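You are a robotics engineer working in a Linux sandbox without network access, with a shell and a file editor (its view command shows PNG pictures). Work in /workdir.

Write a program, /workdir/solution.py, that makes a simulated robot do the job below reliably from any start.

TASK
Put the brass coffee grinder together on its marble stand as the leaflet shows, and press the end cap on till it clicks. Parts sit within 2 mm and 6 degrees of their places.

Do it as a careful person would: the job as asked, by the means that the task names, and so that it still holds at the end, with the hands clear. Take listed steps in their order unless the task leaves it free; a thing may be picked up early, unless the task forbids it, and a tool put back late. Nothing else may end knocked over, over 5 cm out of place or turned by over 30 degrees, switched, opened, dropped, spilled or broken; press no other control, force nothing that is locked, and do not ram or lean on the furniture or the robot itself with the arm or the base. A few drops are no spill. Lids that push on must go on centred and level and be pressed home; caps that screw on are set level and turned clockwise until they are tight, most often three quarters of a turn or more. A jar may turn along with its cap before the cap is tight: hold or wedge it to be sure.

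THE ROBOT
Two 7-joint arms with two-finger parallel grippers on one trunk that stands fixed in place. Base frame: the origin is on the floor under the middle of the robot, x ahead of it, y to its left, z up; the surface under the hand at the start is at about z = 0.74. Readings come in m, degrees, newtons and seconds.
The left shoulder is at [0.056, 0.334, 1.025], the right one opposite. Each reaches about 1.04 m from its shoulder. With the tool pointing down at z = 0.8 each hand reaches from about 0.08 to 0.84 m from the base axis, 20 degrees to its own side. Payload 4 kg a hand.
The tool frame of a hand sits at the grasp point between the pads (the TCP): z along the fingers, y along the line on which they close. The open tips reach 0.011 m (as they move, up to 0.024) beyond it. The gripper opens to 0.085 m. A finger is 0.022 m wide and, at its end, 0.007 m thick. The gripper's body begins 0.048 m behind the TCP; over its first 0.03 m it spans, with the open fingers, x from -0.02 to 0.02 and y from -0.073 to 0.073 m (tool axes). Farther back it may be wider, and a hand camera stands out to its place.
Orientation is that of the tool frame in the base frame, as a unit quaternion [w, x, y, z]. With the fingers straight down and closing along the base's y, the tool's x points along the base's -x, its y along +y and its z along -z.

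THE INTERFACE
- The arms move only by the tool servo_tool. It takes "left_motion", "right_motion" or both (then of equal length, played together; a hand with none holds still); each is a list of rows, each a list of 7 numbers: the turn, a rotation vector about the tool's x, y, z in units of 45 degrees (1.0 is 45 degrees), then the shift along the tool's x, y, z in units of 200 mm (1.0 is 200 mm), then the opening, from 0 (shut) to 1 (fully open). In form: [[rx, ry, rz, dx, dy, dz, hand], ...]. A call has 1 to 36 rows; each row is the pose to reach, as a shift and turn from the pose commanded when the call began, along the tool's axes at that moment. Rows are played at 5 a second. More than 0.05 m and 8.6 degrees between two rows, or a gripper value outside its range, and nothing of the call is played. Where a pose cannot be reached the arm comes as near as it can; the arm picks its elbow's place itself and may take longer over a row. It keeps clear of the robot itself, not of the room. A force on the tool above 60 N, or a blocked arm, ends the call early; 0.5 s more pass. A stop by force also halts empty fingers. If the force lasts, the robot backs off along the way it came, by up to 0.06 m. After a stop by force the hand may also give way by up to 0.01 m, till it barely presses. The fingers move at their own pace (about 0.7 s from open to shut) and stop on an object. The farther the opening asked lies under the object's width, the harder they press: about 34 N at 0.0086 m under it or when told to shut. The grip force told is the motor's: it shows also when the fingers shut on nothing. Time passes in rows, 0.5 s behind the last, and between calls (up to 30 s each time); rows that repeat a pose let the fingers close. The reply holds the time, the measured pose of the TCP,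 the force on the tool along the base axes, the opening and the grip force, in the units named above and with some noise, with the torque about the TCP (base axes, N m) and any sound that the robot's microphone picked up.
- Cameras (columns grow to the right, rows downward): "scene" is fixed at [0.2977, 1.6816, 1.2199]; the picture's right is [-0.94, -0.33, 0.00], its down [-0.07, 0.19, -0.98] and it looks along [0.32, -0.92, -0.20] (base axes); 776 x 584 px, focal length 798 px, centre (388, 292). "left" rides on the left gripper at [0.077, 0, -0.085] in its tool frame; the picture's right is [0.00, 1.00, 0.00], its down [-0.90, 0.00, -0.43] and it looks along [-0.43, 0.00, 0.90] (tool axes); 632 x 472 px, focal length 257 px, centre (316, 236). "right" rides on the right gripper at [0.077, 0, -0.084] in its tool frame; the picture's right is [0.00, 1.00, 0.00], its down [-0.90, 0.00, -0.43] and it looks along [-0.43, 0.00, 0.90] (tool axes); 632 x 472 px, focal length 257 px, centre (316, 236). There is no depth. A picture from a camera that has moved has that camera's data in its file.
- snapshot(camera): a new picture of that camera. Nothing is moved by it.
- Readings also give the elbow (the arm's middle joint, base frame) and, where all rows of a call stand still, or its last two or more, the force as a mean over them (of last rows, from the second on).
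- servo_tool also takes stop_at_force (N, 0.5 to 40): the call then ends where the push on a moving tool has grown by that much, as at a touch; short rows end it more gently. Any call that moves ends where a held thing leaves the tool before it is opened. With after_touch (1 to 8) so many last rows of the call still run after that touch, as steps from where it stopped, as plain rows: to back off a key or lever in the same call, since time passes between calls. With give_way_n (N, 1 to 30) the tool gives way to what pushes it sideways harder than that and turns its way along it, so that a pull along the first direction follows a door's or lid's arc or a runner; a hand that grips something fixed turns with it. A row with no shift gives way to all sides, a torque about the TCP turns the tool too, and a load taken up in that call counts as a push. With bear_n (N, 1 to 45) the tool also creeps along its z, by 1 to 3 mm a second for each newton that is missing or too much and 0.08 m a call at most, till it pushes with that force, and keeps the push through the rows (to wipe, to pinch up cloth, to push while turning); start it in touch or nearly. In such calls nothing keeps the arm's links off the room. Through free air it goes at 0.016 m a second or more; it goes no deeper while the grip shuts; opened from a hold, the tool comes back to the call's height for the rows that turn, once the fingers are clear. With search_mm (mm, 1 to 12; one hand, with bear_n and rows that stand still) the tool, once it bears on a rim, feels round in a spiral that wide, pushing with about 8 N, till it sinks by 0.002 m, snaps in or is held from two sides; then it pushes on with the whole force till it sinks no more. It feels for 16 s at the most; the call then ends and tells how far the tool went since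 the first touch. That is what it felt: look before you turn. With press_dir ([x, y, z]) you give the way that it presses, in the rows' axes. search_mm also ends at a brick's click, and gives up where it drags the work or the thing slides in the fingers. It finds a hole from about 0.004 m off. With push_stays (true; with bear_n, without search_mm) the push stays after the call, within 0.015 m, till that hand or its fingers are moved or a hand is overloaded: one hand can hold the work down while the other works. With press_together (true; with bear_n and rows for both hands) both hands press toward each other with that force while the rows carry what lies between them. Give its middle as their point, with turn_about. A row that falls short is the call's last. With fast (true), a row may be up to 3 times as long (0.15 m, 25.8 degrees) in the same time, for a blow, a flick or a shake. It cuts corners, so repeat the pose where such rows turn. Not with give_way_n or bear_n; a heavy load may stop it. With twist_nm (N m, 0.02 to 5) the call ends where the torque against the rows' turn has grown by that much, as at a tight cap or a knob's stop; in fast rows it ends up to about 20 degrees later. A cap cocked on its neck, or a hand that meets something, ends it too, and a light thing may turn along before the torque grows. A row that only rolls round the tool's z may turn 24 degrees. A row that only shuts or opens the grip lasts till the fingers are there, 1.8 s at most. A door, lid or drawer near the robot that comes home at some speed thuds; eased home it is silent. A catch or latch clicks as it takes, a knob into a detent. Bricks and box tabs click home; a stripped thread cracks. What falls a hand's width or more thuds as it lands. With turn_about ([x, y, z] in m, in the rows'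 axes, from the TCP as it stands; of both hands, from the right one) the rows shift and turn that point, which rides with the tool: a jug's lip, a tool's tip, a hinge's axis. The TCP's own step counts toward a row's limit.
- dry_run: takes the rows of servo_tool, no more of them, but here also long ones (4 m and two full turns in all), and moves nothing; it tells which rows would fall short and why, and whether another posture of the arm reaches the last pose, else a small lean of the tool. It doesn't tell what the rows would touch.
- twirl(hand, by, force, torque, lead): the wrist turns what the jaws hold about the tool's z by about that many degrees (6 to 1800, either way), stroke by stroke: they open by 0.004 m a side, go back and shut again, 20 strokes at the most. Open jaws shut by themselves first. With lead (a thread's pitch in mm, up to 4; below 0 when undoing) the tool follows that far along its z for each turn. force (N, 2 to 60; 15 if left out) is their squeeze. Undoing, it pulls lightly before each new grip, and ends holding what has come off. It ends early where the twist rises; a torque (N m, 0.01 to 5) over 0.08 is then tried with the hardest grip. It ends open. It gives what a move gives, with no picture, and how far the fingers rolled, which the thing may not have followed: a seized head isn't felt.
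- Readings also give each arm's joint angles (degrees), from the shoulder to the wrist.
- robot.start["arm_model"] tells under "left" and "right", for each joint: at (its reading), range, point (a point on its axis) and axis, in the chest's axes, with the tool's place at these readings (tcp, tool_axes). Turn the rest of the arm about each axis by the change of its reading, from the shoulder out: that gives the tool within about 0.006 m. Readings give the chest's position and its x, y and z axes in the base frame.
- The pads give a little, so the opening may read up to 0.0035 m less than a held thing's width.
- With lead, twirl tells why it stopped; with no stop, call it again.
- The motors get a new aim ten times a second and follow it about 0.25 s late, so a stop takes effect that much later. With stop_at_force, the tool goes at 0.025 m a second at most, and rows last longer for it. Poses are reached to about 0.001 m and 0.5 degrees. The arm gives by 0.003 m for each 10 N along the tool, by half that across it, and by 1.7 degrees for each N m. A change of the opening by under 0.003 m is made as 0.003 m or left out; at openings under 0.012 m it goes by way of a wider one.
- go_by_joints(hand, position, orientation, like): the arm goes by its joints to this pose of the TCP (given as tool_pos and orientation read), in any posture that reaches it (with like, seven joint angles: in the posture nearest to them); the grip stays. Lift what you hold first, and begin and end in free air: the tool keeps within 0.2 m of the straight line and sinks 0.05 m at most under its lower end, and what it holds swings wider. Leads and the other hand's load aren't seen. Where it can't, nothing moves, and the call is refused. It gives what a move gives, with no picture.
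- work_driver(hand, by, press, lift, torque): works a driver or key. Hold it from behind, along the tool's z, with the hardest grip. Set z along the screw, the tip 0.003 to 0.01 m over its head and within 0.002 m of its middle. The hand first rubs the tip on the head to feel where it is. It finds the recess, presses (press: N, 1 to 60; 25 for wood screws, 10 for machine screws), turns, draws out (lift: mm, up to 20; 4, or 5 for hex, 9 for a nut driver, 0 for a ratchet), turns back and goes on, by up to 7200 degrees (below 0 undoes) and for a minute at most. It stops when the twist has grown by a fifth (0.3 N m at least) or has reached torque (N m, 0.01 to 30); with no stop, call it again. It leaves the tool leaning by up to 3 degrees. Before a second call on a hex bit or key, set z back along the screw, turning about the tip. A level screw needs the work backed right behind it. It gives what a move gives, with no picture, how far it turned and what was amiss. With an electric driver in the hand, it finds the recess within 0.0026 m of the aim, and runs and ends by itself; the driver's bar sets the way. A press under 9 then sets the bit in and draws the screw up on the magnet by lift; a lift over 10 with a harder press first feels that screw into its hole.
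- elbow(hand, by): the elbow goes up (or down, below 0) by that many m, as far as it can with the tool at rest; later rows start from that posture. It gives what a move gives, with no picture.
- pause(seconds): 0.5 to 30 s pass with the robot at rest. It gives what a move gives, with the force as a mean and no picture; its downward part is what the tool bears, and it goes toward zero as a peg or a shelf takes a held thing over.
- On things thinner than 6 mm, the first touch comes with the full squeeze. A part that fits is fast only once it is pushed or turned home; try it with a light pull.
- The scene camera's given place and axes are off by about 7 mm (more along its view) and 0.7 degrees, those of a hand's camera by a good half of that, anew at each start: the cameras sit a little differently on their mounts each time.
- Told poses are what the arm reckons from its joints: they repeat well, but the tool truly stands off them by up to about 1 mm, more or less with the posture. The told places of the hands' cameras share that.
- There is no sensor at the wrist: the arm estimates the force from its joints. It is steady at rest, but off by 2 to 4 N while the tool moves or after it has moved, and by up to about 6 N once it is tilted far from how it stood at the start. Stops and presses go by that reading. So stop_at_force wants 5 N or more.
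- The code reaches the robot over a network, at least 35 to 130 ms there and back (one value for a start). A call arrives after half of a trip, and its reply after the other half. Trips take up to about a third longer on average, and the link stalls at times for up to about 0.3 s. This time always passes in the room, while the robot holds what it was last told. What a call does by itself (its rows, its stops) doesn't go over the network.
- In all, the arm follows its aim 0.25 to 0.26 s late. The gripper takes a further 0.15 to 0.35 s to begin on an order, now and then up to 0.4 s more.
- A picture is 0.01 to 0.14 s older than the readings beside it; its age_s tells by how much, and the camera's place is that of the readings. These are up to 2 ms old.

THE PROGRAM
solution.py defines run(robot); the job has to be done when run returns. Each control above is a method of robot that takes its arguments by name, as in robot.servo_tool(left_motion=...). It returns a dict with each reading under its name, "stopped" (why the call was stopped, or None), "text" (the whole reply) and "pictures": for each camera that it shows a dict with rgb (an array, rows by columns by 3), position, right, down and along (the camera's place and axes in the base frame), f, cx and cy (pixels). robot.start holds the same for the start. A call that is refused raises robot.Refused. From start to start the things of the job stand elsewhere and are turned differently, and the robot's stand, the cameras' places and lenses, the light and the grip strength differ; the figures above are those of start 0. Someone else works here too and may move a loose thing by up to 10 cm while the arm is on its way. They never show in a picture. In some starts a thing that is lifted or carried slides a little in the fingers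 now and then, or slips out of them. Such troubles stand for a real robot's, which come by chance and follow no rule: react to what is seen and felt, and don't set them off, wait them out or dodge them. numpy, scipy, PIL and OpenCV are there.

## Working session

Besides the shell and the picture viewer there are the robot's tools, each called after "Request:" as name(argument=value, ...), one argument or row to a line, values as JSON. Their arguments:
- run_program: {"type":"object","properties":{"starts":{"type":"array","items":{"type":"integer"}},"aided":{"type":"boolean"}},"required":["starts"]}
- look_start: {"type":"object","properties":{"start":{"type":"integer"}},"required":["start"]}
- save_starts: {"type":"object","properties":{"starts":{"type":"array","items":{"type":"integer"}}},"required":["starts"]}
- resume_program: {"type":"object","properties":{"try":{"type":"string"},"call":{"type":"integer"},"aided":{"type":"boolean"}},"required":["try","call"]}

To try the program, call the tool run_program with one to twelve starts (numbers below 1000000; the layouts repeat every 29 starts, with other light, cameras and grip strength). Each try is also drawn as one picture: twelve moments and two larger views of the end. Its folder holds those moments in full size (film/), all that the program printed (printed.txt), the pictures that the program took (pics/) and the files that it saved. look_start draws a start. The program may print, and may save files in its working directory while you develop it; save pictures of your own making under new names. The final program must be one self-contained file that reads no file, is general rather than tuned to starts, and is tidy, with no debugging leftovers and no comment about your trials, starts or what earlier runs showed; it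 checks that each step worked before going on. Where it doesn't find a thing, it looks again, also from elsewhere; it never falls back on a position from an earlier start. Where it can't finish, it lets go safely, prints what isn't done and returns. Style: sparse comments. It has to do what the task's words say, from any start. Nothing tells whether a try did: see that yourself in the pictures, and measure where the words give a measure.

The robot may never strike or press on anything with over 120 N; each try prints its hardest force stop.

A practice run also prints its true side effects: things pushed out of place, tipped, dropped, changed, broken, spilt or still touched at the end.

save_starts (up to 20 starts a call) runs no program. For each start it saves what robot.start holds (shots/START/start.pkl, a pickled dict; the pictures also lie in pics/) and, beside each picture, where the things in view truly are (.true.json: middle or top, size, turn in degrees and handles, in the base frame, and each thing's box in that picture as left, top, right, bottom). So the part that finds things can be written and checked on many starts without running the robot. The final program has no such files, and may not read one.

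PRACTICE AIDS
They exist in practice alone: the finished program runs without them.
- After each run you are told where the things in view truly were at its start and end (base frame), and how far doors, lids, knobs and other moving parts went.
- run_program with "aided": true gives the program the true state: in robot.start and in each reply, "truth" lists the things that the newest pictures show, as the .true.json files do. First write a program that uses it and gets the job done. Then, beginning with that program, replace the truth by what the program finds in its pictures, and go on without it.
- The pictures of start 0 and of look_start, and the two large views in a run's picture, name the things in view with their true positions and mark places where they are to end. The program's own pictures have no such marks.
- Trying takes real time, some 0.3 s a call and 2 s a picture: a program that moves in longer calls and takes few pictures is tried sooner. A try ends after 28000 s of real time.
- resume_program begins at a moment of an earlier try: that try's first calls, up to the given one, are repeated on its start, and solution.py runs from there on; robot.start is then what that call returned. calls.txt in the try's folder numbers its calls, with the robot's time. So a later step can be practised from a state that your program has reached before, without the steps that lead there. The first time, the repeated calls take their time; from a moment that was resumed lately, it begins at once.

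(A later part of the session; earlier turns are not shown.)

```bash
cd /workdir && cat src/j_job.py
```

```text
LOW_SLANTS = ((20, 35), (30, 25), (20, 50), (35, 10))
HOVER = 0.007
PROBES = np.vstack([0 * EX, 1.4 * MM * toward(np.array([0, 180, 60, 240, 120, 300]))])


class Gauge(Finder):
    """Measures a held part and its seat, with both cameras where it can."""

    def watches(self, arm, target):
        camera = arm.tool @ arm.mount
        return np.linalg.norm(target - camera.p) < 0.31 and angle(target - camera.p, camera.axis) < 26

    def watchers(self, arm, step):
        return [arm] + [self.other(arm)] * bool(self.watches(self.other(arm), self.mouth(step)))

    def mouth(self, step):
        return self.things[STAND].p + np.mean([entry for _, entry in step.guides]) * EZ

    def watch_seat(self, arm, step, seated, postures):
        """Has the other hand's camera look across the seat, if there is room for it."""
        tool, helper, target = seated @ arm.in_hand.inverse(), self.other(arm), self.mouth(step)
        busy = [(tool + self.clear_height(step) * EZ, step.width, postures[0]), (tool, step.wide, postures[2]),
                (tool + -BACK_OFF * tool.axis, step.wide, postures[3])]
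        across = unit(flat(target - tool.to_world(arm.mount.p)))
        sight = unit(target - helper.tool.to_world(helper.mount.p))
        points = np.vstack([self.hand_points(tool, width) for tool, width, _ in busy])
        if not (self.watches(helper, target) and abs(unit(flat(sight)) @ across) < 0.65 and -0.6 < sight[2] < -0.15
                and self.gap(helper.tool, FULL_OPEN, points) > 0.015 and self.apart(helper, helper.q, postures)):
            self.view_from(helper, target, (0.19, 0.23, 0.28), LOW_SLANTS, across, busy)
        elif helper.opening < FULL_OPEN:
            self.grip(helper, FULL_OPEN)

    def fit_held(self, arm, views, reach):
        """The held part's pose and score; it can have slid, or turned between the pads."""
        part, axes, others, expected = arm.held.part, arm.tool.R, self.occluders(), arm.tool @ arm.in_hand
        pivot = arm.in_hand.to_local(EZ * 0.015)
        free = np.vstack([freedom([2, 0.5, 2], [1, 5], 1, axes), freedom(0, 0, 6 * (part is CRANK), expected.R)])
        shifts, options = grid((reach, 0, reach), 0.6, axes), []
        for degrees in (0, -3, 3, -6, 6, -11, 11, -17, 17)[:5 if reach < 5 else None]:
            turned = moved(expected, np.r_[0, 0, 0, np.radians(degrees) * axes[:, 1]], expected.to_world(pivot))
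            scores = slide(views, [(part, turned)], shifts, others) * (1 - 0.006 * abs(degrees))
            scores *= 1 - 0.03 * np.linalg.norm(shifts, axis=1) / MM
            options.append((scores.max(), turned + shifts[scores.argmax()]))
        pose = fit(views, part, best_of(options)[1], free, others, (2.5, 2, 1.5), pivot, expected)
        return pose, max(support(views, part, pose, others), default=0)

    def measure_hold(self, arm):
        expected, view = arm.tool @ arm.in_hand, self.look(arm)
        pose, score = self.fit_held(arm, [view], reach=8)
        self.note('hold', round(score, 2), (pose.p - expected.p) @ arm.tool.R * 1000, np.degrees(rotvec(pose.R @ expected.R.T)) @ arm.tool.R)
        if score > 0.25:
            arm.in_hand = arm.tool.inverse() @ pose
        return view

    def tell_bearing_side(self, arm, view):
        """A bearing's two sides differ but little; one that has fallen may lie on either."""
        part, shifts, options = arm.held.part, grid((2, 2, 1), 0.5), []
        for side in (Pose(), Pose(part.height * EZ, spin(EX, 180))):
            pose = arm.tool @ arm.in_hand @ side
            pose = pose + shifts[slide([view], [(part, pose)], shifts).argmax()]
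            pose = fit([view], part, pose, freedom(1, 2), reaches=(2, 1.5, 1.5))
            bias = (0.005 if part in self.dropped else 0.06) * (pose.tilt < 90)
            options.append((sum(support([view], part, pose)) + bias, side))
        self.note('side', [round(float(score), 3) for score, _ in options])
        arm.in_hand = arm.in_hand @ best_of(options)[1]

    def register(self, view, level, others):
        """How far from its known place a view shows the assembly near a level, and how clearly."""
        items = [(part, self.things[part]) for part in [STAND] + self.placed if part is not CRANK]
        items = [(part, pose) for part, pose in items if pose.p[2] + part.height > level - 0.07]
        shifts = grid((7, 7, 3), 1)
        scores = slide([view], items, shifts, others) * (1 - shifts ** 2 @ [1, 1, 4] / 0.02 ** 2)
        shifts = shifts[scores.argmax()] + grid((1, 1, 0.7), 0.33)
        scores = slide([view], items, shifts, others, 0.5) * (1 - shifts ** 2 @ [1, 1, 4] / 0.02 ** 2)
        return shifts[scores.argmax()], scores.max()

    def find_mouth(self, view, guide, level, others):
        """Where a view shows the guide's axis at a level; None where it doesn't show the assembly."""
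        shift, score = self.register(view, level, others)
        pose, shifts, slender = self.things[guide] + shift, grid((2, 2, 0), 0.5), guide is SPINDLE
        pivot = (level - self.things[guide].p[2]) * EZ
        scores = slide([view], [(guide, pose)], shifts, others) * (1 - (shifts ** 2).sum(1) / 0.005 ** 2)
        free = freedom([1, 1, 0.1], 0.3 * slender, 5 * slender)
        mouth = fit([view], guide, pose + shifts[scores.argmax()], free, others, (2, 1.5), pivot, pose).to_world(pivot)
        self.note('  mouth', shift * 1000, round(score, 2), (mouth - pose.to_world(pivot)) * 1000)
        return mouth if score > 0.2 else None

    def compare(self, arm, step, guide, entry):
        """Sees where the guide's mouth is and, from that, where the held part is. Returns the seat."""
        level, expected = self.things[STAND].p[2] + entry, arm.tool @ arm.in_hand
        others, seen = self.occluders() + [(step.part, expected)], []
        for watcher in self.watchers(arm, step):
            view = self.look(watcher)
            mouth = self.find_mouth(view, guide, level, others)
            if mouth is not None:
                seen.append((view, mouth))
        if not seen:
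            raise StandMoved(f"the seat of the {step.part.name} is not to be seen")
        mouth = seen[0][1]
        held, score = self.fit_held(arm, [view.shifted(mouth - own) for view, own in seen], reach=4)
        self.note('  held', round(score, 2), (held.p - expected.p) * 1000)
        if score > 0.2:
            arm.in_hand = arm.tool.inverse() @ held
        return mouth + (step.seat - entry) * EZ

    def inspect(self, arm, step):
        """How far a part that is let go is over its seat, tilted and turned; None where it isn't seen."""
        part, others, views = step.part, self.occluders(), []
        seated = self.things[part]
        for watcher in self.watchers(arm, step):
            view = self.look(watcher)
            shift, clearness = self.register(view, seated.p[2], others)
            views += [view.shifted(-shift)] * int(clearness > 0.2)
        shifts, options = grid((0.7, 0.7, 7), 0.7) + 5 * MM * EZ, []
        for yaw in np.arange(-30, 31, 3) if part is CRANK else [0]:
            pose = Pose(seated.p, seated.R @ spin(EZ, yaw) @ spin(EY, 4 * (part is CRANK)))
            scores = slide(views, [(part, pose)], shifts, others) * (1 - 20 * np.abs(shifts[:, 2]))
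            options.append((scores.max(), pose + shifts[scores.argmax()]))
        free = freedom([0.7, 0.7, 3], 3, 4 * (part is CRANK))
        pose = fit(views, part, best_of(options)[1], free, others, (3, 2, 1.5), 0 * EZ)
        score = max(support(views, part, pose, others), default=0)
        self.note('  inspect', len(views), round(score, 2), (pose.p - seated.p) * 1000, round(pose.tilt, 1), round(bearing(pose.R[:, 0]), 1))
        if score > 0.28:
            return pose.p[2] - seated.p[2], pose.tilt, wrap(bearing(pose.R[:, 0]) - bearing(seated.R[:, 0]))
        return None


class Job(Gauge):
    def close_on(self, arm, grip, grasp, pose):
        tool = pose @ grasp
        self.move(arm, tool + -0.022 * tool.axis)
        left = self.feel(arm, tool, force=8, step=0.005)
        if left < 3 * MM:
            self.grip(arm, 0)
        if left >= 3 * MM or abs(arm.width - grip.width + MM) > 3.5 * MM:
            self.note('grasp', left, arm.width)
            self.grip(arm, grip.wide)
            self.move(arm, arm.tool + -BACK_OFF * arm.tool.axis)
            raise Trouble(f"the fingers did not close on the {grip.part.name}")
        arm.held, arm.in_hand = grip, arm.tool.inverse() @ pose
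        arm.in_hand.p[1] -= arm.in_hand.to_world(grip.at + grip.band.mean() * EZ)[1]
        self.forget(grip.part)

    def let_go(self, arm, way=BACK_OFF):
        grip, arm.held = arm.held, None
        self.grip(arm, grip.width + 0.014)
        self.move(arm, arm.tool + -way * arm.tool.axis, step=0.02)

    def fetch(self, step):
        """Picks the part up; returns the hand."""
        for _ in range(5):
            pose = self.locate(step.part)
            arm, grip, grasp, near, posture = self.plan_grasp(step, pose)
            self.note('plan', step.part.name, arm.name, grip is step, round(angle(grasp.axis, -EZ)), posture.round())
            self.tried.append((arm, near.R))
            arm.opening = grip.wide
            self.make_room(arm, near, pose @ grasp, pose @ grasp + 0.04 * EZ)
            self.travel(arm, near, posture)
            seen = self.confirm(step.part, arm)
            if seen and np.linalg.norm(seen.p - pose.p) < 0.008 and angle(seen.axis, pose.axis) < 8:
                if step.part is not CRANK:
                    seen = Pose(seen.p, swing(pose.axis, seen.axis) @ pose.R)
                self.close_on(arm, grip, grasp, seen)
                self.move(arm, arm.tool + 0.04 * EZ, step=0.015)
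                view = self.measure_hold(arm)
                if step.part in (BLACK, COPPER):
                    self.tell_bearing_side(arm, view)
                return arm
        raise Trouble(f"the {step.part.name} is never where it was last seen")

    def hand_over(self, giver, step):
        """Passes the part to the other hand in a grasp that will do for the seat; returns that hand, or None."""
        way, taker = self.passing(step, self.takeovers(step), giver, giver.held, giver.in_hand), self.other(giver)
        if way is None:
            return None
        _, grasp, pose, giving, taking = way
        self.note('handover', giver.name, round(angle(grasp.axis, -EZ)), giving.round(), taking.round())
        taker.opening = step.wide
        self.travel(giver, pose @ giver.in_hand.inverse(), giving)
        self.measure_hold(giver)
        self.travel(taker, pose @ (grasp + -2 * BACK_OFF * grasp.axis), taking)
        self.move(taker, giver.tool @ giver.in_hand @ (grasp + -0.04 * grasp.axis))
        self.check_hold(giver)
        pose, score = self.fit_held(giver, [self.look(taker)], reach=4)
        self.note('offered', round(score, 2), (pose.p - (giver.tool @ giver.in_hand).p) * 1000)
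        self.close_on(taker, step, grasp, pose if score > 0.25 else giver.tool @ giver.in_hand)
        self.let_go(giver, 2 * BACK_OFF)
        self.check_hold(taker)
        self.measure_hold(taker)
        return taker

    def put_down(self, arm):
        grip = arm.held
        way = self.resting(self.free_spots(grip, arm.tool.p)[:60:6], arm, grip, arm.in_hand)
        if way is None:
            raise Trouble(f"there is no place to put the {grip.part.name} down")
        _, pose, postures = way
        self.make_room(arm, pose @ arm.in_hand.inverse())
        self.travel(arm, (pose + 0.04 * EZ) @ arm.in_hand.inverse(), postures[0])
        self.measure_hold(arm)
        self.feel(arm, pose @ arm.in_hand.inverse())
        self.remember(grip.part, arm.tool @ arm.in_hand)
        self.dropped.add(grip.part)
        self.let_go(arm)

    def height(self, arm):
        """How far the held part's foot is over the stand's."""
        return (arm.tool @ arm.in_hand).p[2] - self.things[STAND].p[2]

    def push(self, arm, depth):
        """Pushes straight down, ever harder, till the tool has sunk so far or something clicks; then eases off."""
        start, aim = arm.tool.p, arm.tool.p
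        for _ in range(32):
            if self.clicked or arm.tool.p[2] < start[2] - depth or arm.force[2] > 50:
                break
            shift = 0.7 * flat(start - arm.tool.p) - 2 * MM * EZ
            aim = aim + shift
            if self.servo(arm, arm.rows([arm.tool + shift], 0.01, 2))["stopped"]:
                aim = arm.tool.p
                break
            self.note('   push', (arm.tool.p - start) * 1000, arm.force)
        self.servo(arm, arm.rows([arm.tool + (arm.tool.p - aim)], 0.004, 2))
        self.note('   eased', (arm.tool.p - start) * 1000, arm.force)
        self.check_hold(arm)

    def holding(self, arm, seated, height):
        """The tool pose that has the part in line with its seat, at a height over the stand's foot."""
        return (seated + (height - arm.held.seat) * EZ) @ arm.in_hand.inverse()

    def align(self, arm, seated, guide, entry):
        """Hovers over the guide's mouth until the part is in line with it; returns the seated pose."""
        for look in range(3):
            seated = Pose(self.compare(arm, arm.held, guide, entry), seated.R)
            held, goal = arm.tool @ arm.in_hand, self.holding(arm, seated, entry + 0.004)
            self.note('align', guide.name, (held.p - seated.p - (entry - arm.held.seat) * EZ) * 1000, round(held.tilt, 1))
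            if look and np.linalg.norm(flat(held.p - seated.p)) < 0.6 * MM and held.tilt < 1.5:
                break
            self.move(arm, goal)
            if np.linalg.norm(flat(goal.p - arm.tool.p)) > 0.35 * MM:
                self.move(arm, goal)
            self.note('  moved', (arm.tool.p - goal.p) * 1000)
        return seated

    def enter(self, arm, tries, entry):
        """Dips the part at one seated pose after another till it goes in; returns that pose, or None."""
        for k, seated in enumerate(tries):
            if k:
                self.move(arm, arm.tool + 0.003 * EZ)
                self.move(arm, self.holding(arm, seated, entry + 0.003))
            goal = self.holding(arm, seated, max(entry - 0.0045, arm.held.seat + arm.held.drop))
            self.feel(arm, goal, step=0.002)
            self.note('entered', k, round((self.height(arm) - entry) * 1000, 1), (arm.tool.p - goal.p) * 1000)
            if self.height(arm) < entry - 2.2 * MM:
                return seated
        return None

    def lower(self, arm, step, seated):
        """Brings the part down from guide to guide, as far as it goes; returns the seated pose."""
        self.clicked, home = False, step.seat + step.drop
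        for guide, entry in step.guides:
            if self.height(arm) > entry:
                if self.feel(arm, self.holding(arm, seated, entry + HOVER), step=0.005) > 3 * MM:
                    return seated
                aligned = self.align(arm, seated, guide, entry)
                seated = self.enter(arm, [aligned + probe for probe in PROBES], entry)
                if seated is None:
                    return aligned
        if step.part is CRANK:
            turned = [Pose(seated.p, seated.R @ spin(EZ, yaw)) for yaw in (0, 16, -16, 32, -32, 45)]
            self.enter(arm, turned, SQUARE)
        self.feel(arm, self.holding(arm, seated, home), step=0.002)
        self.note('lowered', round((self.height(arm) - step.seat) * 1000, 1), arm.force)
        if step.part is CAP or self.height(arm) > home + 1.5 * MM:
            self.push(arm, self.height(arm) - home + (2.5 if step.part is CAP else 1) * MM)
            self.note('pushed', round((self.height(arm) - step.seat) * 1000, 1), arm.force)
        return seated

    def insert(self, arm, step):
        way = arm.held is step and self.seating(arm, step, arm.in_hand)
        if not way:
            taker = self.hand_over(arm, step)
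            way, arm = taker and self.seating(taker, step, taker.in_hand), taker or arm
        if not way:
            return self.put_down(arm)
        _, seated, postures = way
        seated, clear = seated + -step.drop * EZ, self.clear_height(step)
        self.watch_seat(arm, step, seated, postures)
        self.make_room(arm, *[(seated + rise * EZ) @ arm.in_hand.inverse() for rise in (0, clear / 2)])
        self.travel(arm, (seated + (clear + 0.012) * EZ) @ arm.in_hand.inverse(), postures[0])
        self.measure_hold(arm)
        self.move(arm, (seated + (clear + 0.005) * EZ) @ arm.in_hand.inverse())
        try:
            self.settle(arm, step, seated)
        except Trouble:
            self.move(arm, arm.tool + max(0, step.seat + clear + 0.012 - self.height(arm)) * EZ, step=0.01)
            raise

    def settle(self, arm, step, seated):
        """Sets the part on its seat and lets go; where it stays high, lifts it a little and tries again."""
        for attempt in range(4):
            seated = self.lower(arm, step, seated)
            if self.height(arm) < step.seat + step.drop + (4 if step.part is CAP else 1.8) * MM:
                grasp, released = arm.in_hand.inverse(), arm.tool @ arm.in_hand
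                self.remember(step.part, Pose(self.seat(step).p, seated.R))
                self.let_go(arm)
                high, tilt, yaw = self.inspect(arm, step) or (0, 0, 0)
                if step.part is CAP or (high < 2.5 * MM and tilt < 8) or attempt > 1:
                    if step.part is CRANK:
                        self.aim_crank(arm, step, grasp, released, yaw)
                    return self.placed.append(step.part)
                self.close_on(arm, step, grasp, Pose(seated.p + high * EZ, released.R))
            above = [entry for _, entry in step.guides if entry > self.height(arm) - 0.004]
            self.move(arm, arm.tool + (min(above, default=self.height(arm)) + HOVER - self.height(arm)) * EZ, step=0.01)
            self.measure_hold(arm)
        raise Trouble(f"the {step.part.name} does not go down on its seat")

    def aim_crank(self, arm, step, grasp, released, yaw):
        """Turns the crank by its hub, through its play on the square, till it points as the leaflet shows."""
        play, seated = 9, self.things[CRANK]
        for _ in range(4):
            if abs(yaw) < 3:
                break
            self.close_on(arm, step, grasp, released)
            way = -np.sign(yaw)
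            turns = [Pose(released.p, spin(EZ, t * (way * play - yaw)) @ released.R) for t in (0.3, 0.6, 1)]
            self.move(arm, *[pose @ grasp for pose in turns + [Pose(released.p, spin(EZ, -yaw) @ released.R)]])
            self.remember(CRANK, seated)
            self.let_go(arm)
            _, _, yaw = self.inspect(arm, step) or (0, 0, 0)
            play = np.clip(play - way * yaw, 0, 20)

    def press_cap(self, arm):
        """Presses on the cap with shut fingertips."""
        top = self.things[CAP].to_world((CAP.height + fingertip(0)) * EZ)
        tools = [Pose(top + 0.025 * EZ, leaning(heading, 0)) for heading in HEADINGS]
        tool = tools[arm.solve(tools)[1].argmin()]
        self.grip(arm, 0)
        self.travel(arm, tool)
        self.feel(arm, Pose(top, tool.R))
        self.push(arm, arm.tool.p[2] - top[2] + 2.5 * MM)
        self.move(arm, tool + 0.02 * EZ)

    def fit_part(self, step):
        self.tried = []
        for attempt in range(12):
            try:
                self.level_stand()
                arm = next((a for a in self.arms if a.held), None)
                if arm and attempt % 3 == 2:
                    self.put_down(arm)
                else:
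                    self.insert(arm or self.fetch(step), step)
            except Trouble as trouble:
                print("Trying again:", trouble)
                if isinstance(trouble, StandMoved):
                    self.forget(STAND)
            if step.part in self.placed:
                return
        raise Trouble(f"the {step.part.name} could not be fitted")

    def level_stand(self):
        """Draws a stand that rests on the board's edge wholly onto the board, or off it, by its recess."""
        for attempt in range(5):
            stand = self.locate(STAND)
            depth, outward = self.board_edge(stand.p)
            if self.placed or (stand.tilt < 2 and not -STAND.radius + MM < depth < 0.012):
                for arm in self.arms:
                    arm.middle = stand.p[1]
                return self.remember(STAND, Pose([*stand.p[:2], self.floor(stand.p)]))
            for arm in self.arms:
                if arm.held:
                    self.put_down(arm)
            ends = [stand.p + (depth - goal) * outward for goal in (0.015, -STAND.radius - 0.005 - 0.002 * attempt)]
            points = self.obstacles(STAND, BOARD)[:, :2]
            costs = [np.linalg.norm(end - stand.p) + (np.linalg.norm(points - end[:2], axis=1).min() < 0.066)
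                     for end in ends]
            self.note('drag', stand.p * 1000, stand.tilt, depth, costs)
            self.drag_stand(stand, ends[int(np.argmin(costs))])
        raise Trouble("the stand does not stand level")

    def drag_stand(self, stand, end):
        way, tip = unit(flat(end - stand.p)), fingertip(0)
        first = stand.to_world(0.019 * EZ)
        last = np.r_[end[:2], self.floor(end) + (0.019 if self.floor(end) > TABLE else 0.024)] + 0.0165 * way
        points, options = self.obstacles(STAND), []
        for arm in self.arms:
            tools = [Pose(first - tip * R[:, 2], R) for R in (leaning(h, lean) for lean in (0, 10) for h in HEADINGS)]
            postures, costs = arm.solve([tool + 0.06 * EZ for tool in tools])
            options += [(c, arm, t, q) for c, t, q in zip(costs, tools, postures) if np.isfinite(c)]
        for _, arm, tool, posture in sorted(options, key=lambda option: option[0]):
            path = [tool + 0.06 * EZ, tool, tool + (last - first)]
            if all(self.gap(pose, 0, points) > 0.006 for pose in path) and arm.chain.follow(posture, path):
                arm.opening = FULL_OPEN
                self.make_room(arm, *path)
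                self.travel(arm, path[0], posture)
                seen = self.confirm(STAND, arm)
                if seen is None or np.linalg.norm(seen.p - stand.p) > 0.008:
                    return
                self.grip(arm, 0)
                if self.feel(arm, tool + (seen.p - stand.p), step=0.005) < 3 * MM:
                    aim = arm.tool.p
                    for _ in range(4):
                        aim = aim + (path[2].p - arm.tool.p)
                        left = self.feel(arm, path[2], force=20)
                        self.note('dragged', left, arm.force)
                        if left < 1.5 * MM or np.linalg.norm(aim - arm.tool.p) > 0.02:
                            break
                    self.move(arm, arm.tool + (arm.tool.p - aim) + -0.005 * way)
                    self.remember(STAND, Pose(np.r_[end[:2], self.floor(end)]))
                self.move(arm, arm.tool + 0.07 * EZ)
                self.grip(arm, FULL_OPEN)
                self.confirm(STAND, arm)
                return
        raise Trouble("the stand's recess is out of reach")

    def work(self):
        self.survey()
        for step in STEPS:
            self.fit_part(step)
        for arm in self.arms:
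            if not self.clicked:
                self.press_cap(arm)
        if not self.clicked:
            raise Trouble("the end cap has not clicked")

    def withdraw(self, arm):
        """Puts down what the hand holds, on a free spot or else right below, and takes the hand clear."""
        with contextlib.suppress(Trouble):
            if arm.held:
                self.put_down(arm)
        with contextlib.suppress(Trouble):
            if arm.held:
                self.feel(arm, arm.tool + (TABLE - arm.tool.p[2]) * EZ)
                self.let_go(arm)
        with contextlib.suppress(Trouble):
            arm.opening = 0 if arm.held else FULL_OPEN
            self.park(arm)


def run(robot):
    job = Job(robot)
    try:
        job.work()
    except Trouble as trouble:
        missing = [step.part.name for step in STEPS if step.part not in job.placed]
        print(f"Not finished: {trouble}. Parts not fitted: {', '.join(missing) or 'none'}.")
    finally:
        for arm in job.arms:
            job.withdraw(arm)
```

```bash
cd /workdir && cat src/g_rig.py src/h_plan.py
```

```text
class Rig:
    """Both arms, and what is known of the things they move among."""

    def __init__(self, robot):
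        self.robot = robot
        self.arms = [Arm(robot.start, name) for name in ("left", "right")]
        self.things, self.last_seen, self.placed, self.dropped, self.tried = {}, {}, [], set(), []
        self.clutter, self.parking, self.clicked = np.zeros((0, 3)), False, False

    def note(self, *a):
        pass

    def remember(self, shape, pose):
        """Notes where a thing is; what is assembled goes along with the stand."""
        for part in self.placed if shape is STAND else []:
            self.things[part] = self.things[part] + (pose.p - self.last_seen[STAND])
        self.things[shape], self.last_seen[shape] = pose, pose.p

    def forget(self, shape):
        self.things.pop(shape, None)

    def other(self, arm):
        return self.arms[arm is self.arms[0]]

    def call(self, control, **arguments):
        try:
            reply = getattr(self.robot, control)(**arguments)
        except self.robot.Refused as refusal:
            raise Trouble(f"{control} was refused: {refusal}")
        for arm in self.arms:
            arm.read(reply)
        self.clicked |= any(sound in str(reply.get("heard")) for sound in ("click", "snap"))
        return reply

    def check_hold(self, arm):
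        if arm.held and arm.width < arm.held.width - 0.005:
            step, arm.held = arm.held, None
            self.last_seen[step.part] = arm.tool.p
            self.dropped.add(step.part)
            raise Trouble(f"the {step.part.name} slipped out of the fingers")

    def finish(self, arm, reply):
        """Ends a move through free air, which nothing should have stopped."""
        if reply["stopped"]:
            self.call("pause", seconds=1.0)
        self.check_hold(arm)
        if reply["stopped"]:
            raise Trouble(f"the {arm.name} arm was stopped: {reply['stopped']}")

    def servo(self, arm, rows, **options):
        motion, other = {arm.name + "_motion": rows}, self.other(arm)
        if np.any(np.array(rows)[:, :6]) and not self.apart(arm, arm.q, other.q, 0.3) and not self.parking:
            text = self.robot.dry_run(**motion)["text"]
            if "other arm" in text:
                self.note(text)
                self.park(other)
        reply = self.call("servo_tool", **motion, **options)
        if any("out of reach" in key for key in reply):
            self.check_hold(arm)
            raise Trouble(f"the {arm.name} arm fell short")
        return reply

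    def move(self, arm, *path, step=0.03):
        path = list(path)
        while len(arm.rows(path, step, 1)) > 36:
            self.move(arm, path.pop(0) if len(path) > 1 else arm.tool.blend(path[0], 0.5), step=step)
        self.finish(arm, self.servo(arm, arm.rows(path, step, 1)))

    def feel(self, arm, goal, force=6, step=0.003):
        """Goes straight to the goal or to a touch; returns the way that was left."""
        step = max(step, np.linalg.norm(goal.p - arm.tool.p) / 33)
        reply = self.servo(arm, arm.rows([goal], step, 1), stop_at_force=force)
        if reply["stopped"]:
            self.call("pause", seconds=0.6)
        self.check_hold(arm)
        return np.linalg.norm(goal.p - arm.tool.p)

    def grip(self, arm, opening):
        arm.opening = min(opening, FULL_OPEN)
        self.servo(arm, [[0.0] * 6 + [arm.opening / FULL_OPEN]] * 3)

    def look(self, arm):
        picture = self.robot.snapshot(camera=arm.name)["pictures"][arm.name]
        return View(picture, arm.tool @ arm.mount, [(a.tool, a.width) for a in self.arms])

    def floor(self, points):
        if BOARD not in self.things:
            return np.full(np.shape(points)[:-1], TABLE + BOARD.height)
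        inside = np.abs(self.things[BOARD].to_local(points)[..., :2]) < BOARD.boxes[1][0, :2]
        return TABLE + BOARD.height * inside.all(-1)

    def obstacles(self, *but):
        hulls = [pose.to_world(shape.hull) for shape, pose in self.things.items() if shape not in but]
        return np.vstack(hulls + [self.clutter])

    def occluders(self, *but):
        return [(shape, pose) for shape, pose in self.things.items() if shape not in but + (BOARD,)]

    def gap(self, tool, width, points, load=None, far=0.03):
        """How near a hand, or its load, comes to the points or to the surface below."""
        centres, halves = hand_boxes(width)
        halves[4:] += 3 * MM
        bodies = [(tool, centres, halves)] + ([(tool @ load[1], *load[0].boxes)] if load else [])
        least = far
        for pose, centres, halves in bodies:
            corners = pose.to_world(centres[:, None] + halves[:, None] * CORNERS)
            least = min(least, box_gap(pose.to_local(points), centres, halves, far),
                        (corners[..., 2] - self.floor(corners)).min() + 3 * MM)
        return least

    def hand_points(self, tool, width):
        return tool.to_world(np.vstack([box_edges(*box, 0.01) for box in zip(*hand_boxes(width))]))

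    def apart(self, arm, q, other_q, margin=0.18):
        """Whether the forearms and wrists keep clear of each other."""
        mine, theirs = arm.links(q).reshape(-1, 1, 3), self.other(arm).links(other_q).reshape(-1, 3)
        return np.linalg.norm(mine - theirs, axis=2).min() > margin

    def make_room(self, arm, *tools):
        """Takes the other hand away if it is near any of these poses."""
        other = self.other(arm)
        points = self.hand_points(other.tool, other.width)
        width = arm.width if arm.held else arm.opening
        if not self.parking and any(box_gap(tool.to_local(points), *hand_boxes(width)) < 0.015 for tool in tools):
            self.park(other)

    def route(self, arm, goal, posture, mind_other=True):
        """A clear way to the goal: straight out, across by the joints through some postures, straight in."""
        other, points = self.other(arm), self.obstacles()
        if mind_other:
            points = np.vstack([points, self.hand_points(other.tool, other.width)])
        load = (arm.held.part, arm.in_hand) if arm.held else None
        width = arm.width if arm.held else max(arm.width, arm.opening)

        def gap(tool):
            return self.gap(tool, width, points, load)

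        def exits(tool, q):
            """Poses that a straight line reaches: its length, the pose, its posture and its gap."""
            inward, margin = unit(flat(arm.chain.shoulder - tool.p)), min(0.012, gap(tool) - 3 * MM)
            out = [(0, tool, q, gap(tool))]
            for k, way in enumerate((EZ, EZ + 0.6 * inward, EZ + 1.5 * inward - tool.axis, -tool.axis)):
                last = q
                for length in np.arange(1, 9) * 0.035:
                    end = tool + length * unit(way)
                    postures = arm.chain.follow(last, [end])
                    if not postures or min(gap(end), gap(end + -0.017 * unit(way))) < margin:
                        break
                    last = postures[0]
                    out.append((length + 0.02 * k, end, last, gap(end)))
            return sorted(out, key=lambda option: option[0])

        def clear(a, b):
            sweep = np.linspace(a[2], b[2], int(np.abs(b[2] - a[2]) @ [4, 3, 3, 3, 2, 2, 1] / 8) + 3)
            p, R, _, _ = arm.chain.forward(sweep)
            margins = np.min([end[3] - 4 * MM + 0.2 * np.linalg.norm(p - end[1].p, axis=1) for end in (a, b)], 0)
            return ((not mind_other or self.apart(arm, sweep, other.q, 0.14)) and p[:, 0].min() > 0.25
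                    and all(gap(Pose(p[k], R[k])) > min(0.025, margins[k]) for k in np.argsort(p[:, 2])))

        starts, ends = exits(arm.tool, arm.q), exits(goal, posture)
        pairs = sorted(itertools.product(starts, ends), key=lambda pair: pair[0][0] + pair[1][0])
        for a, b in pairs[:40] + pairs[40:400:6]:
            if clear(a, b):
                return a[1], [b[2]]
        for elbow in (75, 95):
            q = np.r_[(arm.q[0] + posture[0]) / 2, 15, -25, elbow, (arm.q[4:] + posture[4:]) / 2]
            via = 0, Pose(*[value[0] for value in arm.chain.forward(q[None])[:2]]), q, 0.03
            a, b = (next((end for end in side if clear(end, via)), None) for side in (starts, ends))
            if a and b:
                return a[1], [q, b[2]]
        return None

    def travel(self, arm, goal, posture=None):
        """Takes a hand through free air to the goal, clearing the other one away if need be."""
        if posture is None:
            (posture,), (cost,) = arm.solve([goal])
            if np.isinf(cost):
                raise Trouble(f"the {arm.name} arm cannot reach there")
        self.make_room(arm, goal)
        free = self.parking or self.apart(arm, posture, self.other(arm).q, 0.17)
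        route = self.route(arm, goal, posture) if free else None
        if route is None and not self.parking:
            self.park(self.other(arm))
            route = self.route(arm, goal, posture)
        if route is None:
            raise Trouble(f"the {arm.name} arm has no clear way")
        start, postures = route
        if np.linalg.norm(start.p - arm.tool.p) > 2 * MM or (not arm.held and abs(arm.width - arm.opening) > 0.004):
            self.move(arm, start, step=0.04)
        for q in postures:
            self.swing_to(arm, q)
        if np.linalg.norm(goal.p - arm.tool.p) > 2 * MM or angle(goal.axis, arm.tool.axis) > 1:
            self.move(arm, goal, step=0.04)

    def swing_to(self, arm, posture):
        """Goes by the joints, in stages where the tool would stray far from a straight line."""
        sweep = np.linspace(arm.q, posture, 2 * int(np.abs(posture - arm.q).max() / 30) + 3)
        p, R, _, _ = arm.chain.forward(sweep)
        if np.abs(posture - arm.q).max() < 5:
            return self.move(arm, Pose(p[-1], R[-1]))
        astray = np.linalg.norm(p - np.linspace(p[0], p[-1], len(p)), axis=1).max()
        if astray > 0.15 or p[:, 2].min() < min(p[0, 2], p[-1, 2]) - 0.035:
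            self.swing_to(arm, sweep[len(sweep) // 2])
            return self.swing_to(arm, posture)
        x, y, z, w = Rotation.from_matrix(R[-1]).as_quat().tolist()
        try:
            reply = self.call("go_by_joints", hand=arm.name, position=p[-1].tolist(), orientation=[w, x, y, z],
                              like=posture.tolist())
        except Trouble:
            self.move(arm, *[Pose(*pose) for pose in zip(p[1:], R[1:])])
        else:
            self.finish(arm, reply)

    def park(self, arm):
        self.parking = True
        try:
            self.travel(arm, Pose([0.42, 0.42 * arm.side, 1.06], leaning(-80 * arm.side, 0)))
        finally:
            self.parking = False

    def vantages(self, arm, target, distances, slants):
        """Tool poses whose camera sees the target, at (elevation, lean) slants, with postures and costs."""
        tools, costs = [], []
        for k, distance in enumerate(distances):
            for (n, (elevation, lean)), heading in itertools.product(enumerate(slants), HEADINGS):
                R = leaning(heading, lean)
                eye = target - distance * (spin(EZ, heading) @ spin(EY, elevation) @ EX)
                tools.append(Pose(eye - R @ arm.mount.p, R))
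                costs.append(0.4 * k + 0.2 * n)
        postures, strain = arm.solve(tools)
        return tools, postures, strain + costs

    def view_from(self, arm, target, distances, slants, across=None, busy=()):
        """Brings a camera to see the target, if asked across a direction and clear of the other hand's work."""
        tools, postures, costs = self.vantages(arm, target, distances, slants)
        if across is not None:
            costs = costs + [3 * (unit(flat(target - t.to_world(arm.mount.p))) @ across) ** 2 for t in tools]
        points = np.vstack([self.obstacles()] + [self.hand_points(tool, width) for tool, width, _ in busy])
        for k in np.argsort(costs)[:np.isfinite(costs).sum()]:
            if (self.gap(tools[k], FULL_OPEN, points) > 0.02
                    and (not busy or self.apart(arm, postures[k], [q for *_, q in busy]))
                    and self.route(arm, tools[k], postures[k], mind_other=False)):
                arm.opening = FULL_OPEN
                self.travel(arm, tools[k], postures[k])
                return True
        return False
LEANS = (0, 15, 30, 45, 60, 75, 90, 105, 120, 135, 150, 165, 180, -15, -30, -45, -60, -75, -90, -120, -150)
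RESTING_TILTS = (0, 15, 30, 45, 90, 180)
BACK_OFF = 0.065
ALOFT = Pose([0.52, 0, 1.1])


def pad_places(grip, lean):
    """Places (ahead of the axis, up it) for the tips' middle, with the worth and the depth of each grip."""
    low, high = grip.band
    ups = np.arange(low - 0.008, high + 0.0081, max(0.5 * MM, (high - low) / 16))
    places = np.array(list(itertools.product(np.arange(-14, 14.1, 1) * MM, ups)))
    R = leaning(0, lean)[[0, 2]]
    touch = np.stack([0 * places[:, :1] + np.zeros(16), np.linspace(low, high, 16) + 0 * places[:, :1]], -1)
    across, along = np.moveaxis((touch - places[:, None]) @ R[:, [0, 2]], -1, 0)
    margin = np.minimum(0.011 - np.abs(across), np.minimum(-along, 0.035 + along))
    worth = np.minimum(1, np.clip(margin / 0.004, 0, 1).mean(1) * (high - low) / min(high - low, 0.018))
    worth += 0.2 * ramp(margin.max(1), 0, 0.009) - 0.5 * np.abs(places[:, 1] - low) - np.abs(across.mean(1))
    order = np.argsort(-worth)[:(margin.max(1) > 1.2 * MM).sum()]
    return places[order], worth[order], places[order, 1] - 0.011 * abs(np.sin(np.radians(lean)))


class Planner(Rig):
    """Chooses grasps, and the poses in which a held part is put down."""

    def grasps(self, grip, pose, to_seat):
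        """Tool poses in the part's frame that keep the hand off the surface, with costs and keys to their kind."""
        centres, halves = hand_boxes(grip.width)
        halves[4:] += 3 * MM
        corners = (centres[:, None] + halves[:, None] * CORNERS).reshape(-1, 3) - fingertip(grip.width) * EZ
        out = []
        for lean in LEANS:
            places, worth, lowest = pad_places(grip, lean)
            if to_seat:
                places, worth, lowest = (values[lowest >= grip.lowest] for values in (places, worth, lowest))
            for heading in HEADINGS:
                R = leaning(heading, lean)
                if (pose.R @ R)[2, 2] > -0.2:
                    continue
                tips = grip.at + places[:, :1] * toward(heading) + places[:, 1:] * EZ
                hand = corners @ (pose.R @ R).T
                hand = pose.to_world(tips)[:, None] + hand[hand[:, 2] < hand[:, 2].min() + 0.013]
                over_arm = grip.part is CRANK and abs(R[0, 1]) > 0.3
                free = np.flatnonzero(((hand[..., 2] - self.floor(hand)).min(1) > -0.2 * MM)
                                      & (lowest > (4.5 * MM if over_arm else -1)))
                if len(free):
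                    k = free[0]
                    cost = 3 * (1.2 - worth[k]) + (abs(lean - grip.lean) / 45 + (lean < 0) if to_seat else 0)
                    key = lean, tuple(places[k].round(4)), heading % grip.period if grip.period else 0
                    out.append((cost, Pose(tips[k] - fingertip(grip.width) * R[:, 2], R), key))
        return out

    def can_take(self, grip, pose, grasp, points):
        tool, own = pose @ grasp, grasp.to_local(grip.part.hull)
        centres, halves = hand_boxes(grip.width)
        if box_gap(own, centres[4:], halves[4:]) < 3 * MM or box_gap(own, centres[:4], halves[:4]) < -0.6 * MM:
            return False
        if self.gap(tool, grip.width, points) < 2.5 * MM:
            return False
        points = np.vstack([points, pose.to_world(grip.part.hull)])
        return all(self.gap(tool + -back * tool.axis, grip.wide, points) > 2.5 * MM + back / 8
                   for back in np.linspace(0, BACK_OFF, 4))

    def choose_grasp(self, grip, pose, destination):
        """The best hand, grasp and posture for which destination(arm, grip, part in hand) finds a way."""
        grasps = self.grasps(grip, pose, destination == self.seating)
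        if not grasps:
            return None
        tools, options = [pose @ grasp for _, grasp, _ in grasps], []
        for arm in self.arms:
            postures, strain = arm.solve(tools)
            for earlier in [R for hand, R in self.tried if hand is arm]:
                strain += [np.trace(earlier.T @ tool.R) > 2.7 for tool in tools]
            options += [(strain[k] + grasps[k][0], k, arm, postures[k]) for k in np.flatnonzero(np.isfinite(strain))]
        points, takeable, ways, best, least = self.obstacles(grip.part), {}, {}, None, np.inf
        for cost, k, arm, posture in sorted(options, key=lambda option: option[0]):
            if cost + 0.2 > least:
                break
            _, grasp, key = grasps[k]
            if k not in takeable:
                takeable[k] = self.can_take(grip, pose, grasp, points)
            if not takeable[k]:
                continue
            if (arm, key) not in ways:
                ways[arm, key] = destination(arm, grip, grasp.inverse())
            way = ways[arm, key]
            if way and cost + way[0] < least:
                near = tools[k] + -BACK_OFF * tools[k].axis
                postures = arm.chain.follow(posture, [near, tools[k] + 0.04 * EZ])
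                if postures:
                    best, least = (arm, grip, grasp, near, postures[0]), cost + way[0]
        return best

    def plan_grasp(self, step, pose):
        """A grasp that will do for the seat; else one to hand the part over with, or to lay it elsewhere."""
        plan = self.choose_grasp(step, pose, self.seating)
        if plan is None:
            passing = functools.partial(self.passing, step, self.takeovers(step))
            plan = self.choose_grasp(SPARE_GRIPS.get(step.part, step), pose, passing)
        if plan is None:
            plan = self.choose_grasp(step, pose, functools.partial(self.resting, self.free_spots(step, pose.p)[:24:8]))
        if plan is None:
            raise Trouble(f"the {step.part.name} cannot be gripped where it lies")
        return plan

    def seat(self, step):
        return self.things[STAND] + step.seat * EZ

    def clear_height(self, step):
        """How far over its seat a part's foot is clear of all that stands on the stand."""
        top = TIP[1] * MM if SPINDLE in self.placed else step.guides[0][1]
        return top + 0.012 - step.seat

    def lowering(self, arm, grip, in_hand, parts, rise, points, extra=0.0):
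        """Of the part's poses, the easiest that the hand can come down to and leave: cost, pose, postures."""
        tools = [part @ in_hand.inverse() for part in parts]
        postures, costs = arm.solve([tool + rise * EZ for tool in tools])
        costs = costs + extra + arm.solve(tools)[1] / 2
        for k in np.argsort(costs)[:np.isfinite(costs).sum()]:
            tool, loose = tools[k], grip.width + 0.014
            left = np.vstack([points, parts[k].to_world(grip.part.hull)])
            if (all(self.gap(tool + h * EZ, grip.width, points) > -0.4 * MM for h in np.linspace(0, rise, 7))
                    and self.gap(tool, loose, points) > 2 * MM
                    and all(self.gap(tool + -b * tool.axis, loose, left) > 2 * MM for b in (0.02, 0.04, BACK_OFF))):
                path = arm.chain.follow(postures[k], [tool + rise / 2 * EZ, tool, tool + -BACK_OFF * tool.axis])
                if path:
                    return costs[k], parts[k], [postures[k]] + path
        return None

    def seating(self, arm, step, in_hand):
        """A way to bring the held part down on its seat. The crank is to point to the right."""
        seat = self.seat(step) + step.drop * EZ
        if step.period:
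            yaws = -90 + np.arange(0, 360, step.period)
        else:
            yaws = HEADINGS - bearing(np.cross(EZ, in_hand.R[1]))
        parts = [Pose(seat.p, spin(EZ, yaw)) for yaw in yaws]
        return self.lowering(arm, step, in_hand, parts, self.clear_height(step) + 0.012, self.obstacles(step.part))

    def takeovers(self, step):
        """The grasps of a part in the air that would do for its seat, with cost and hand, the best first."""
        ways, out = {}, []
        for (cost, grasp, key), arm in itertools.product(self.grasps(step, ALOFT, True), self.arms):
            if (arm, key) not in ways:
                ways[arm, key] = self.seating(arm, step, grasp.inverse())
            if ways[arm, key]:
                out.append((cost + ways[arm, key][0], arm, grasp))
        return sorted(out, key=lambda option: option[0])

    def passing(self, step, takeovers, giver, grip, in_hand):
        """A way to hand the part over: cost, the taker's grasp, the part's pose and both postures."""
        held, taker = in_hand.inverse(), self.other(giver)
        points = np.vstack([self.hand_points(ALOFT @ held, width) for width in (grip.width, grip.wide)])
        options = ((cost, grasp) for cost, arm, grasp in takeovers if arm is taker
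                   and angle(grasp.axis, held.axis) > 105 and self.can_take(step, ALOFT, grasp, points))
        for cost, grasp in itertools.islice(options, 6):
            level = swing(grasp.axis - held.axis, giver.side * EY)
            parts = [Pose(ALOFT.p - R @ step.part.middle, R) for R in spin(EY, HEADINGS) @ level]
            (giving, strain), (taking, more) = giver.solve([part @ held for part in parts]), taker.solve(
                [part @ (grasp + -2 * BACK_OFF * grasp.axis) for part in parts])
            for k in np.argsort(strain + more)[:np.isfinite(strain + more).sum()]:
                if (taker.chain.follow(taking[k], [parts[k] @ grasp])
                        and giver.chain.follow(giving[k], [parts[k] @ (held + -2 * BACK_OFF * held.axis)])):
                    return (cost + strain[k] + more[k]) / 4, grasp, parts[k], giving[k], taking[k]
        return None

    def free_spots(self, grip, near):
        """Level places with room for the hand, the nearest first."""
        spots = np.array([[x, y, 0] for x in np.arange(0.44, 0.76, 0.02) for y in np.arange(-0.44, 0.45, 0.02)])
        spots[:, 2] = self.floor(spots)
        reach = grip.part.reach + 0.015
        level = np.all([self.floor(spots + reach * toward(h)) == spots[:, 2] for h in range(0, 360, 45)], 0)
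        points = self.obstacles(grip.part, BOARD)[::5, :2]
        room = np.array([np.linalg.norm(points - spot[:2], axis=1).min() for spot in spots])
        cost = np.linalg.norm(flat(spots - near), axis=1) + 6 * np.maximum(0, 0.11 - room) + abs(spots[:, 0] - 0.58)
        usable = level & (room > reach + 0.01)
        return spots[usable][np.argsort(cost[usable])]

    def resting(self, spots, arm, grip, in_hand):
        """A way to put the held part down on a free spot, as nearly upright as the hand allows."""
        closing, points = unit(flat(in_hand.R[1])), self.obstacles(grip.part)
        for k, tilt in enumerate((94,) if grip.part is SPINDLE else RESTING_TILTS):
            for spot in spots:
                parts = []
                for R in spin(closing, [tilt, -tilt] if tilt % 180 else [tilt]):
                    rise = (0.5 * MM - (grip.part.hull @ R[2]).min()) * EZ
                    if (R @ in_hand.R.T)[2, 2] < -0.15:
                        parts += [Pose(spot + rise - flat(S @ grip.part.middle), S) for S in spin(EZ, HEADINGS) @ R]
                way = parts and self.lowering(arm, grip, in_hand, parts, 0.04, points, 1.8 * k)
                if way:
                    return way
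        return None
```

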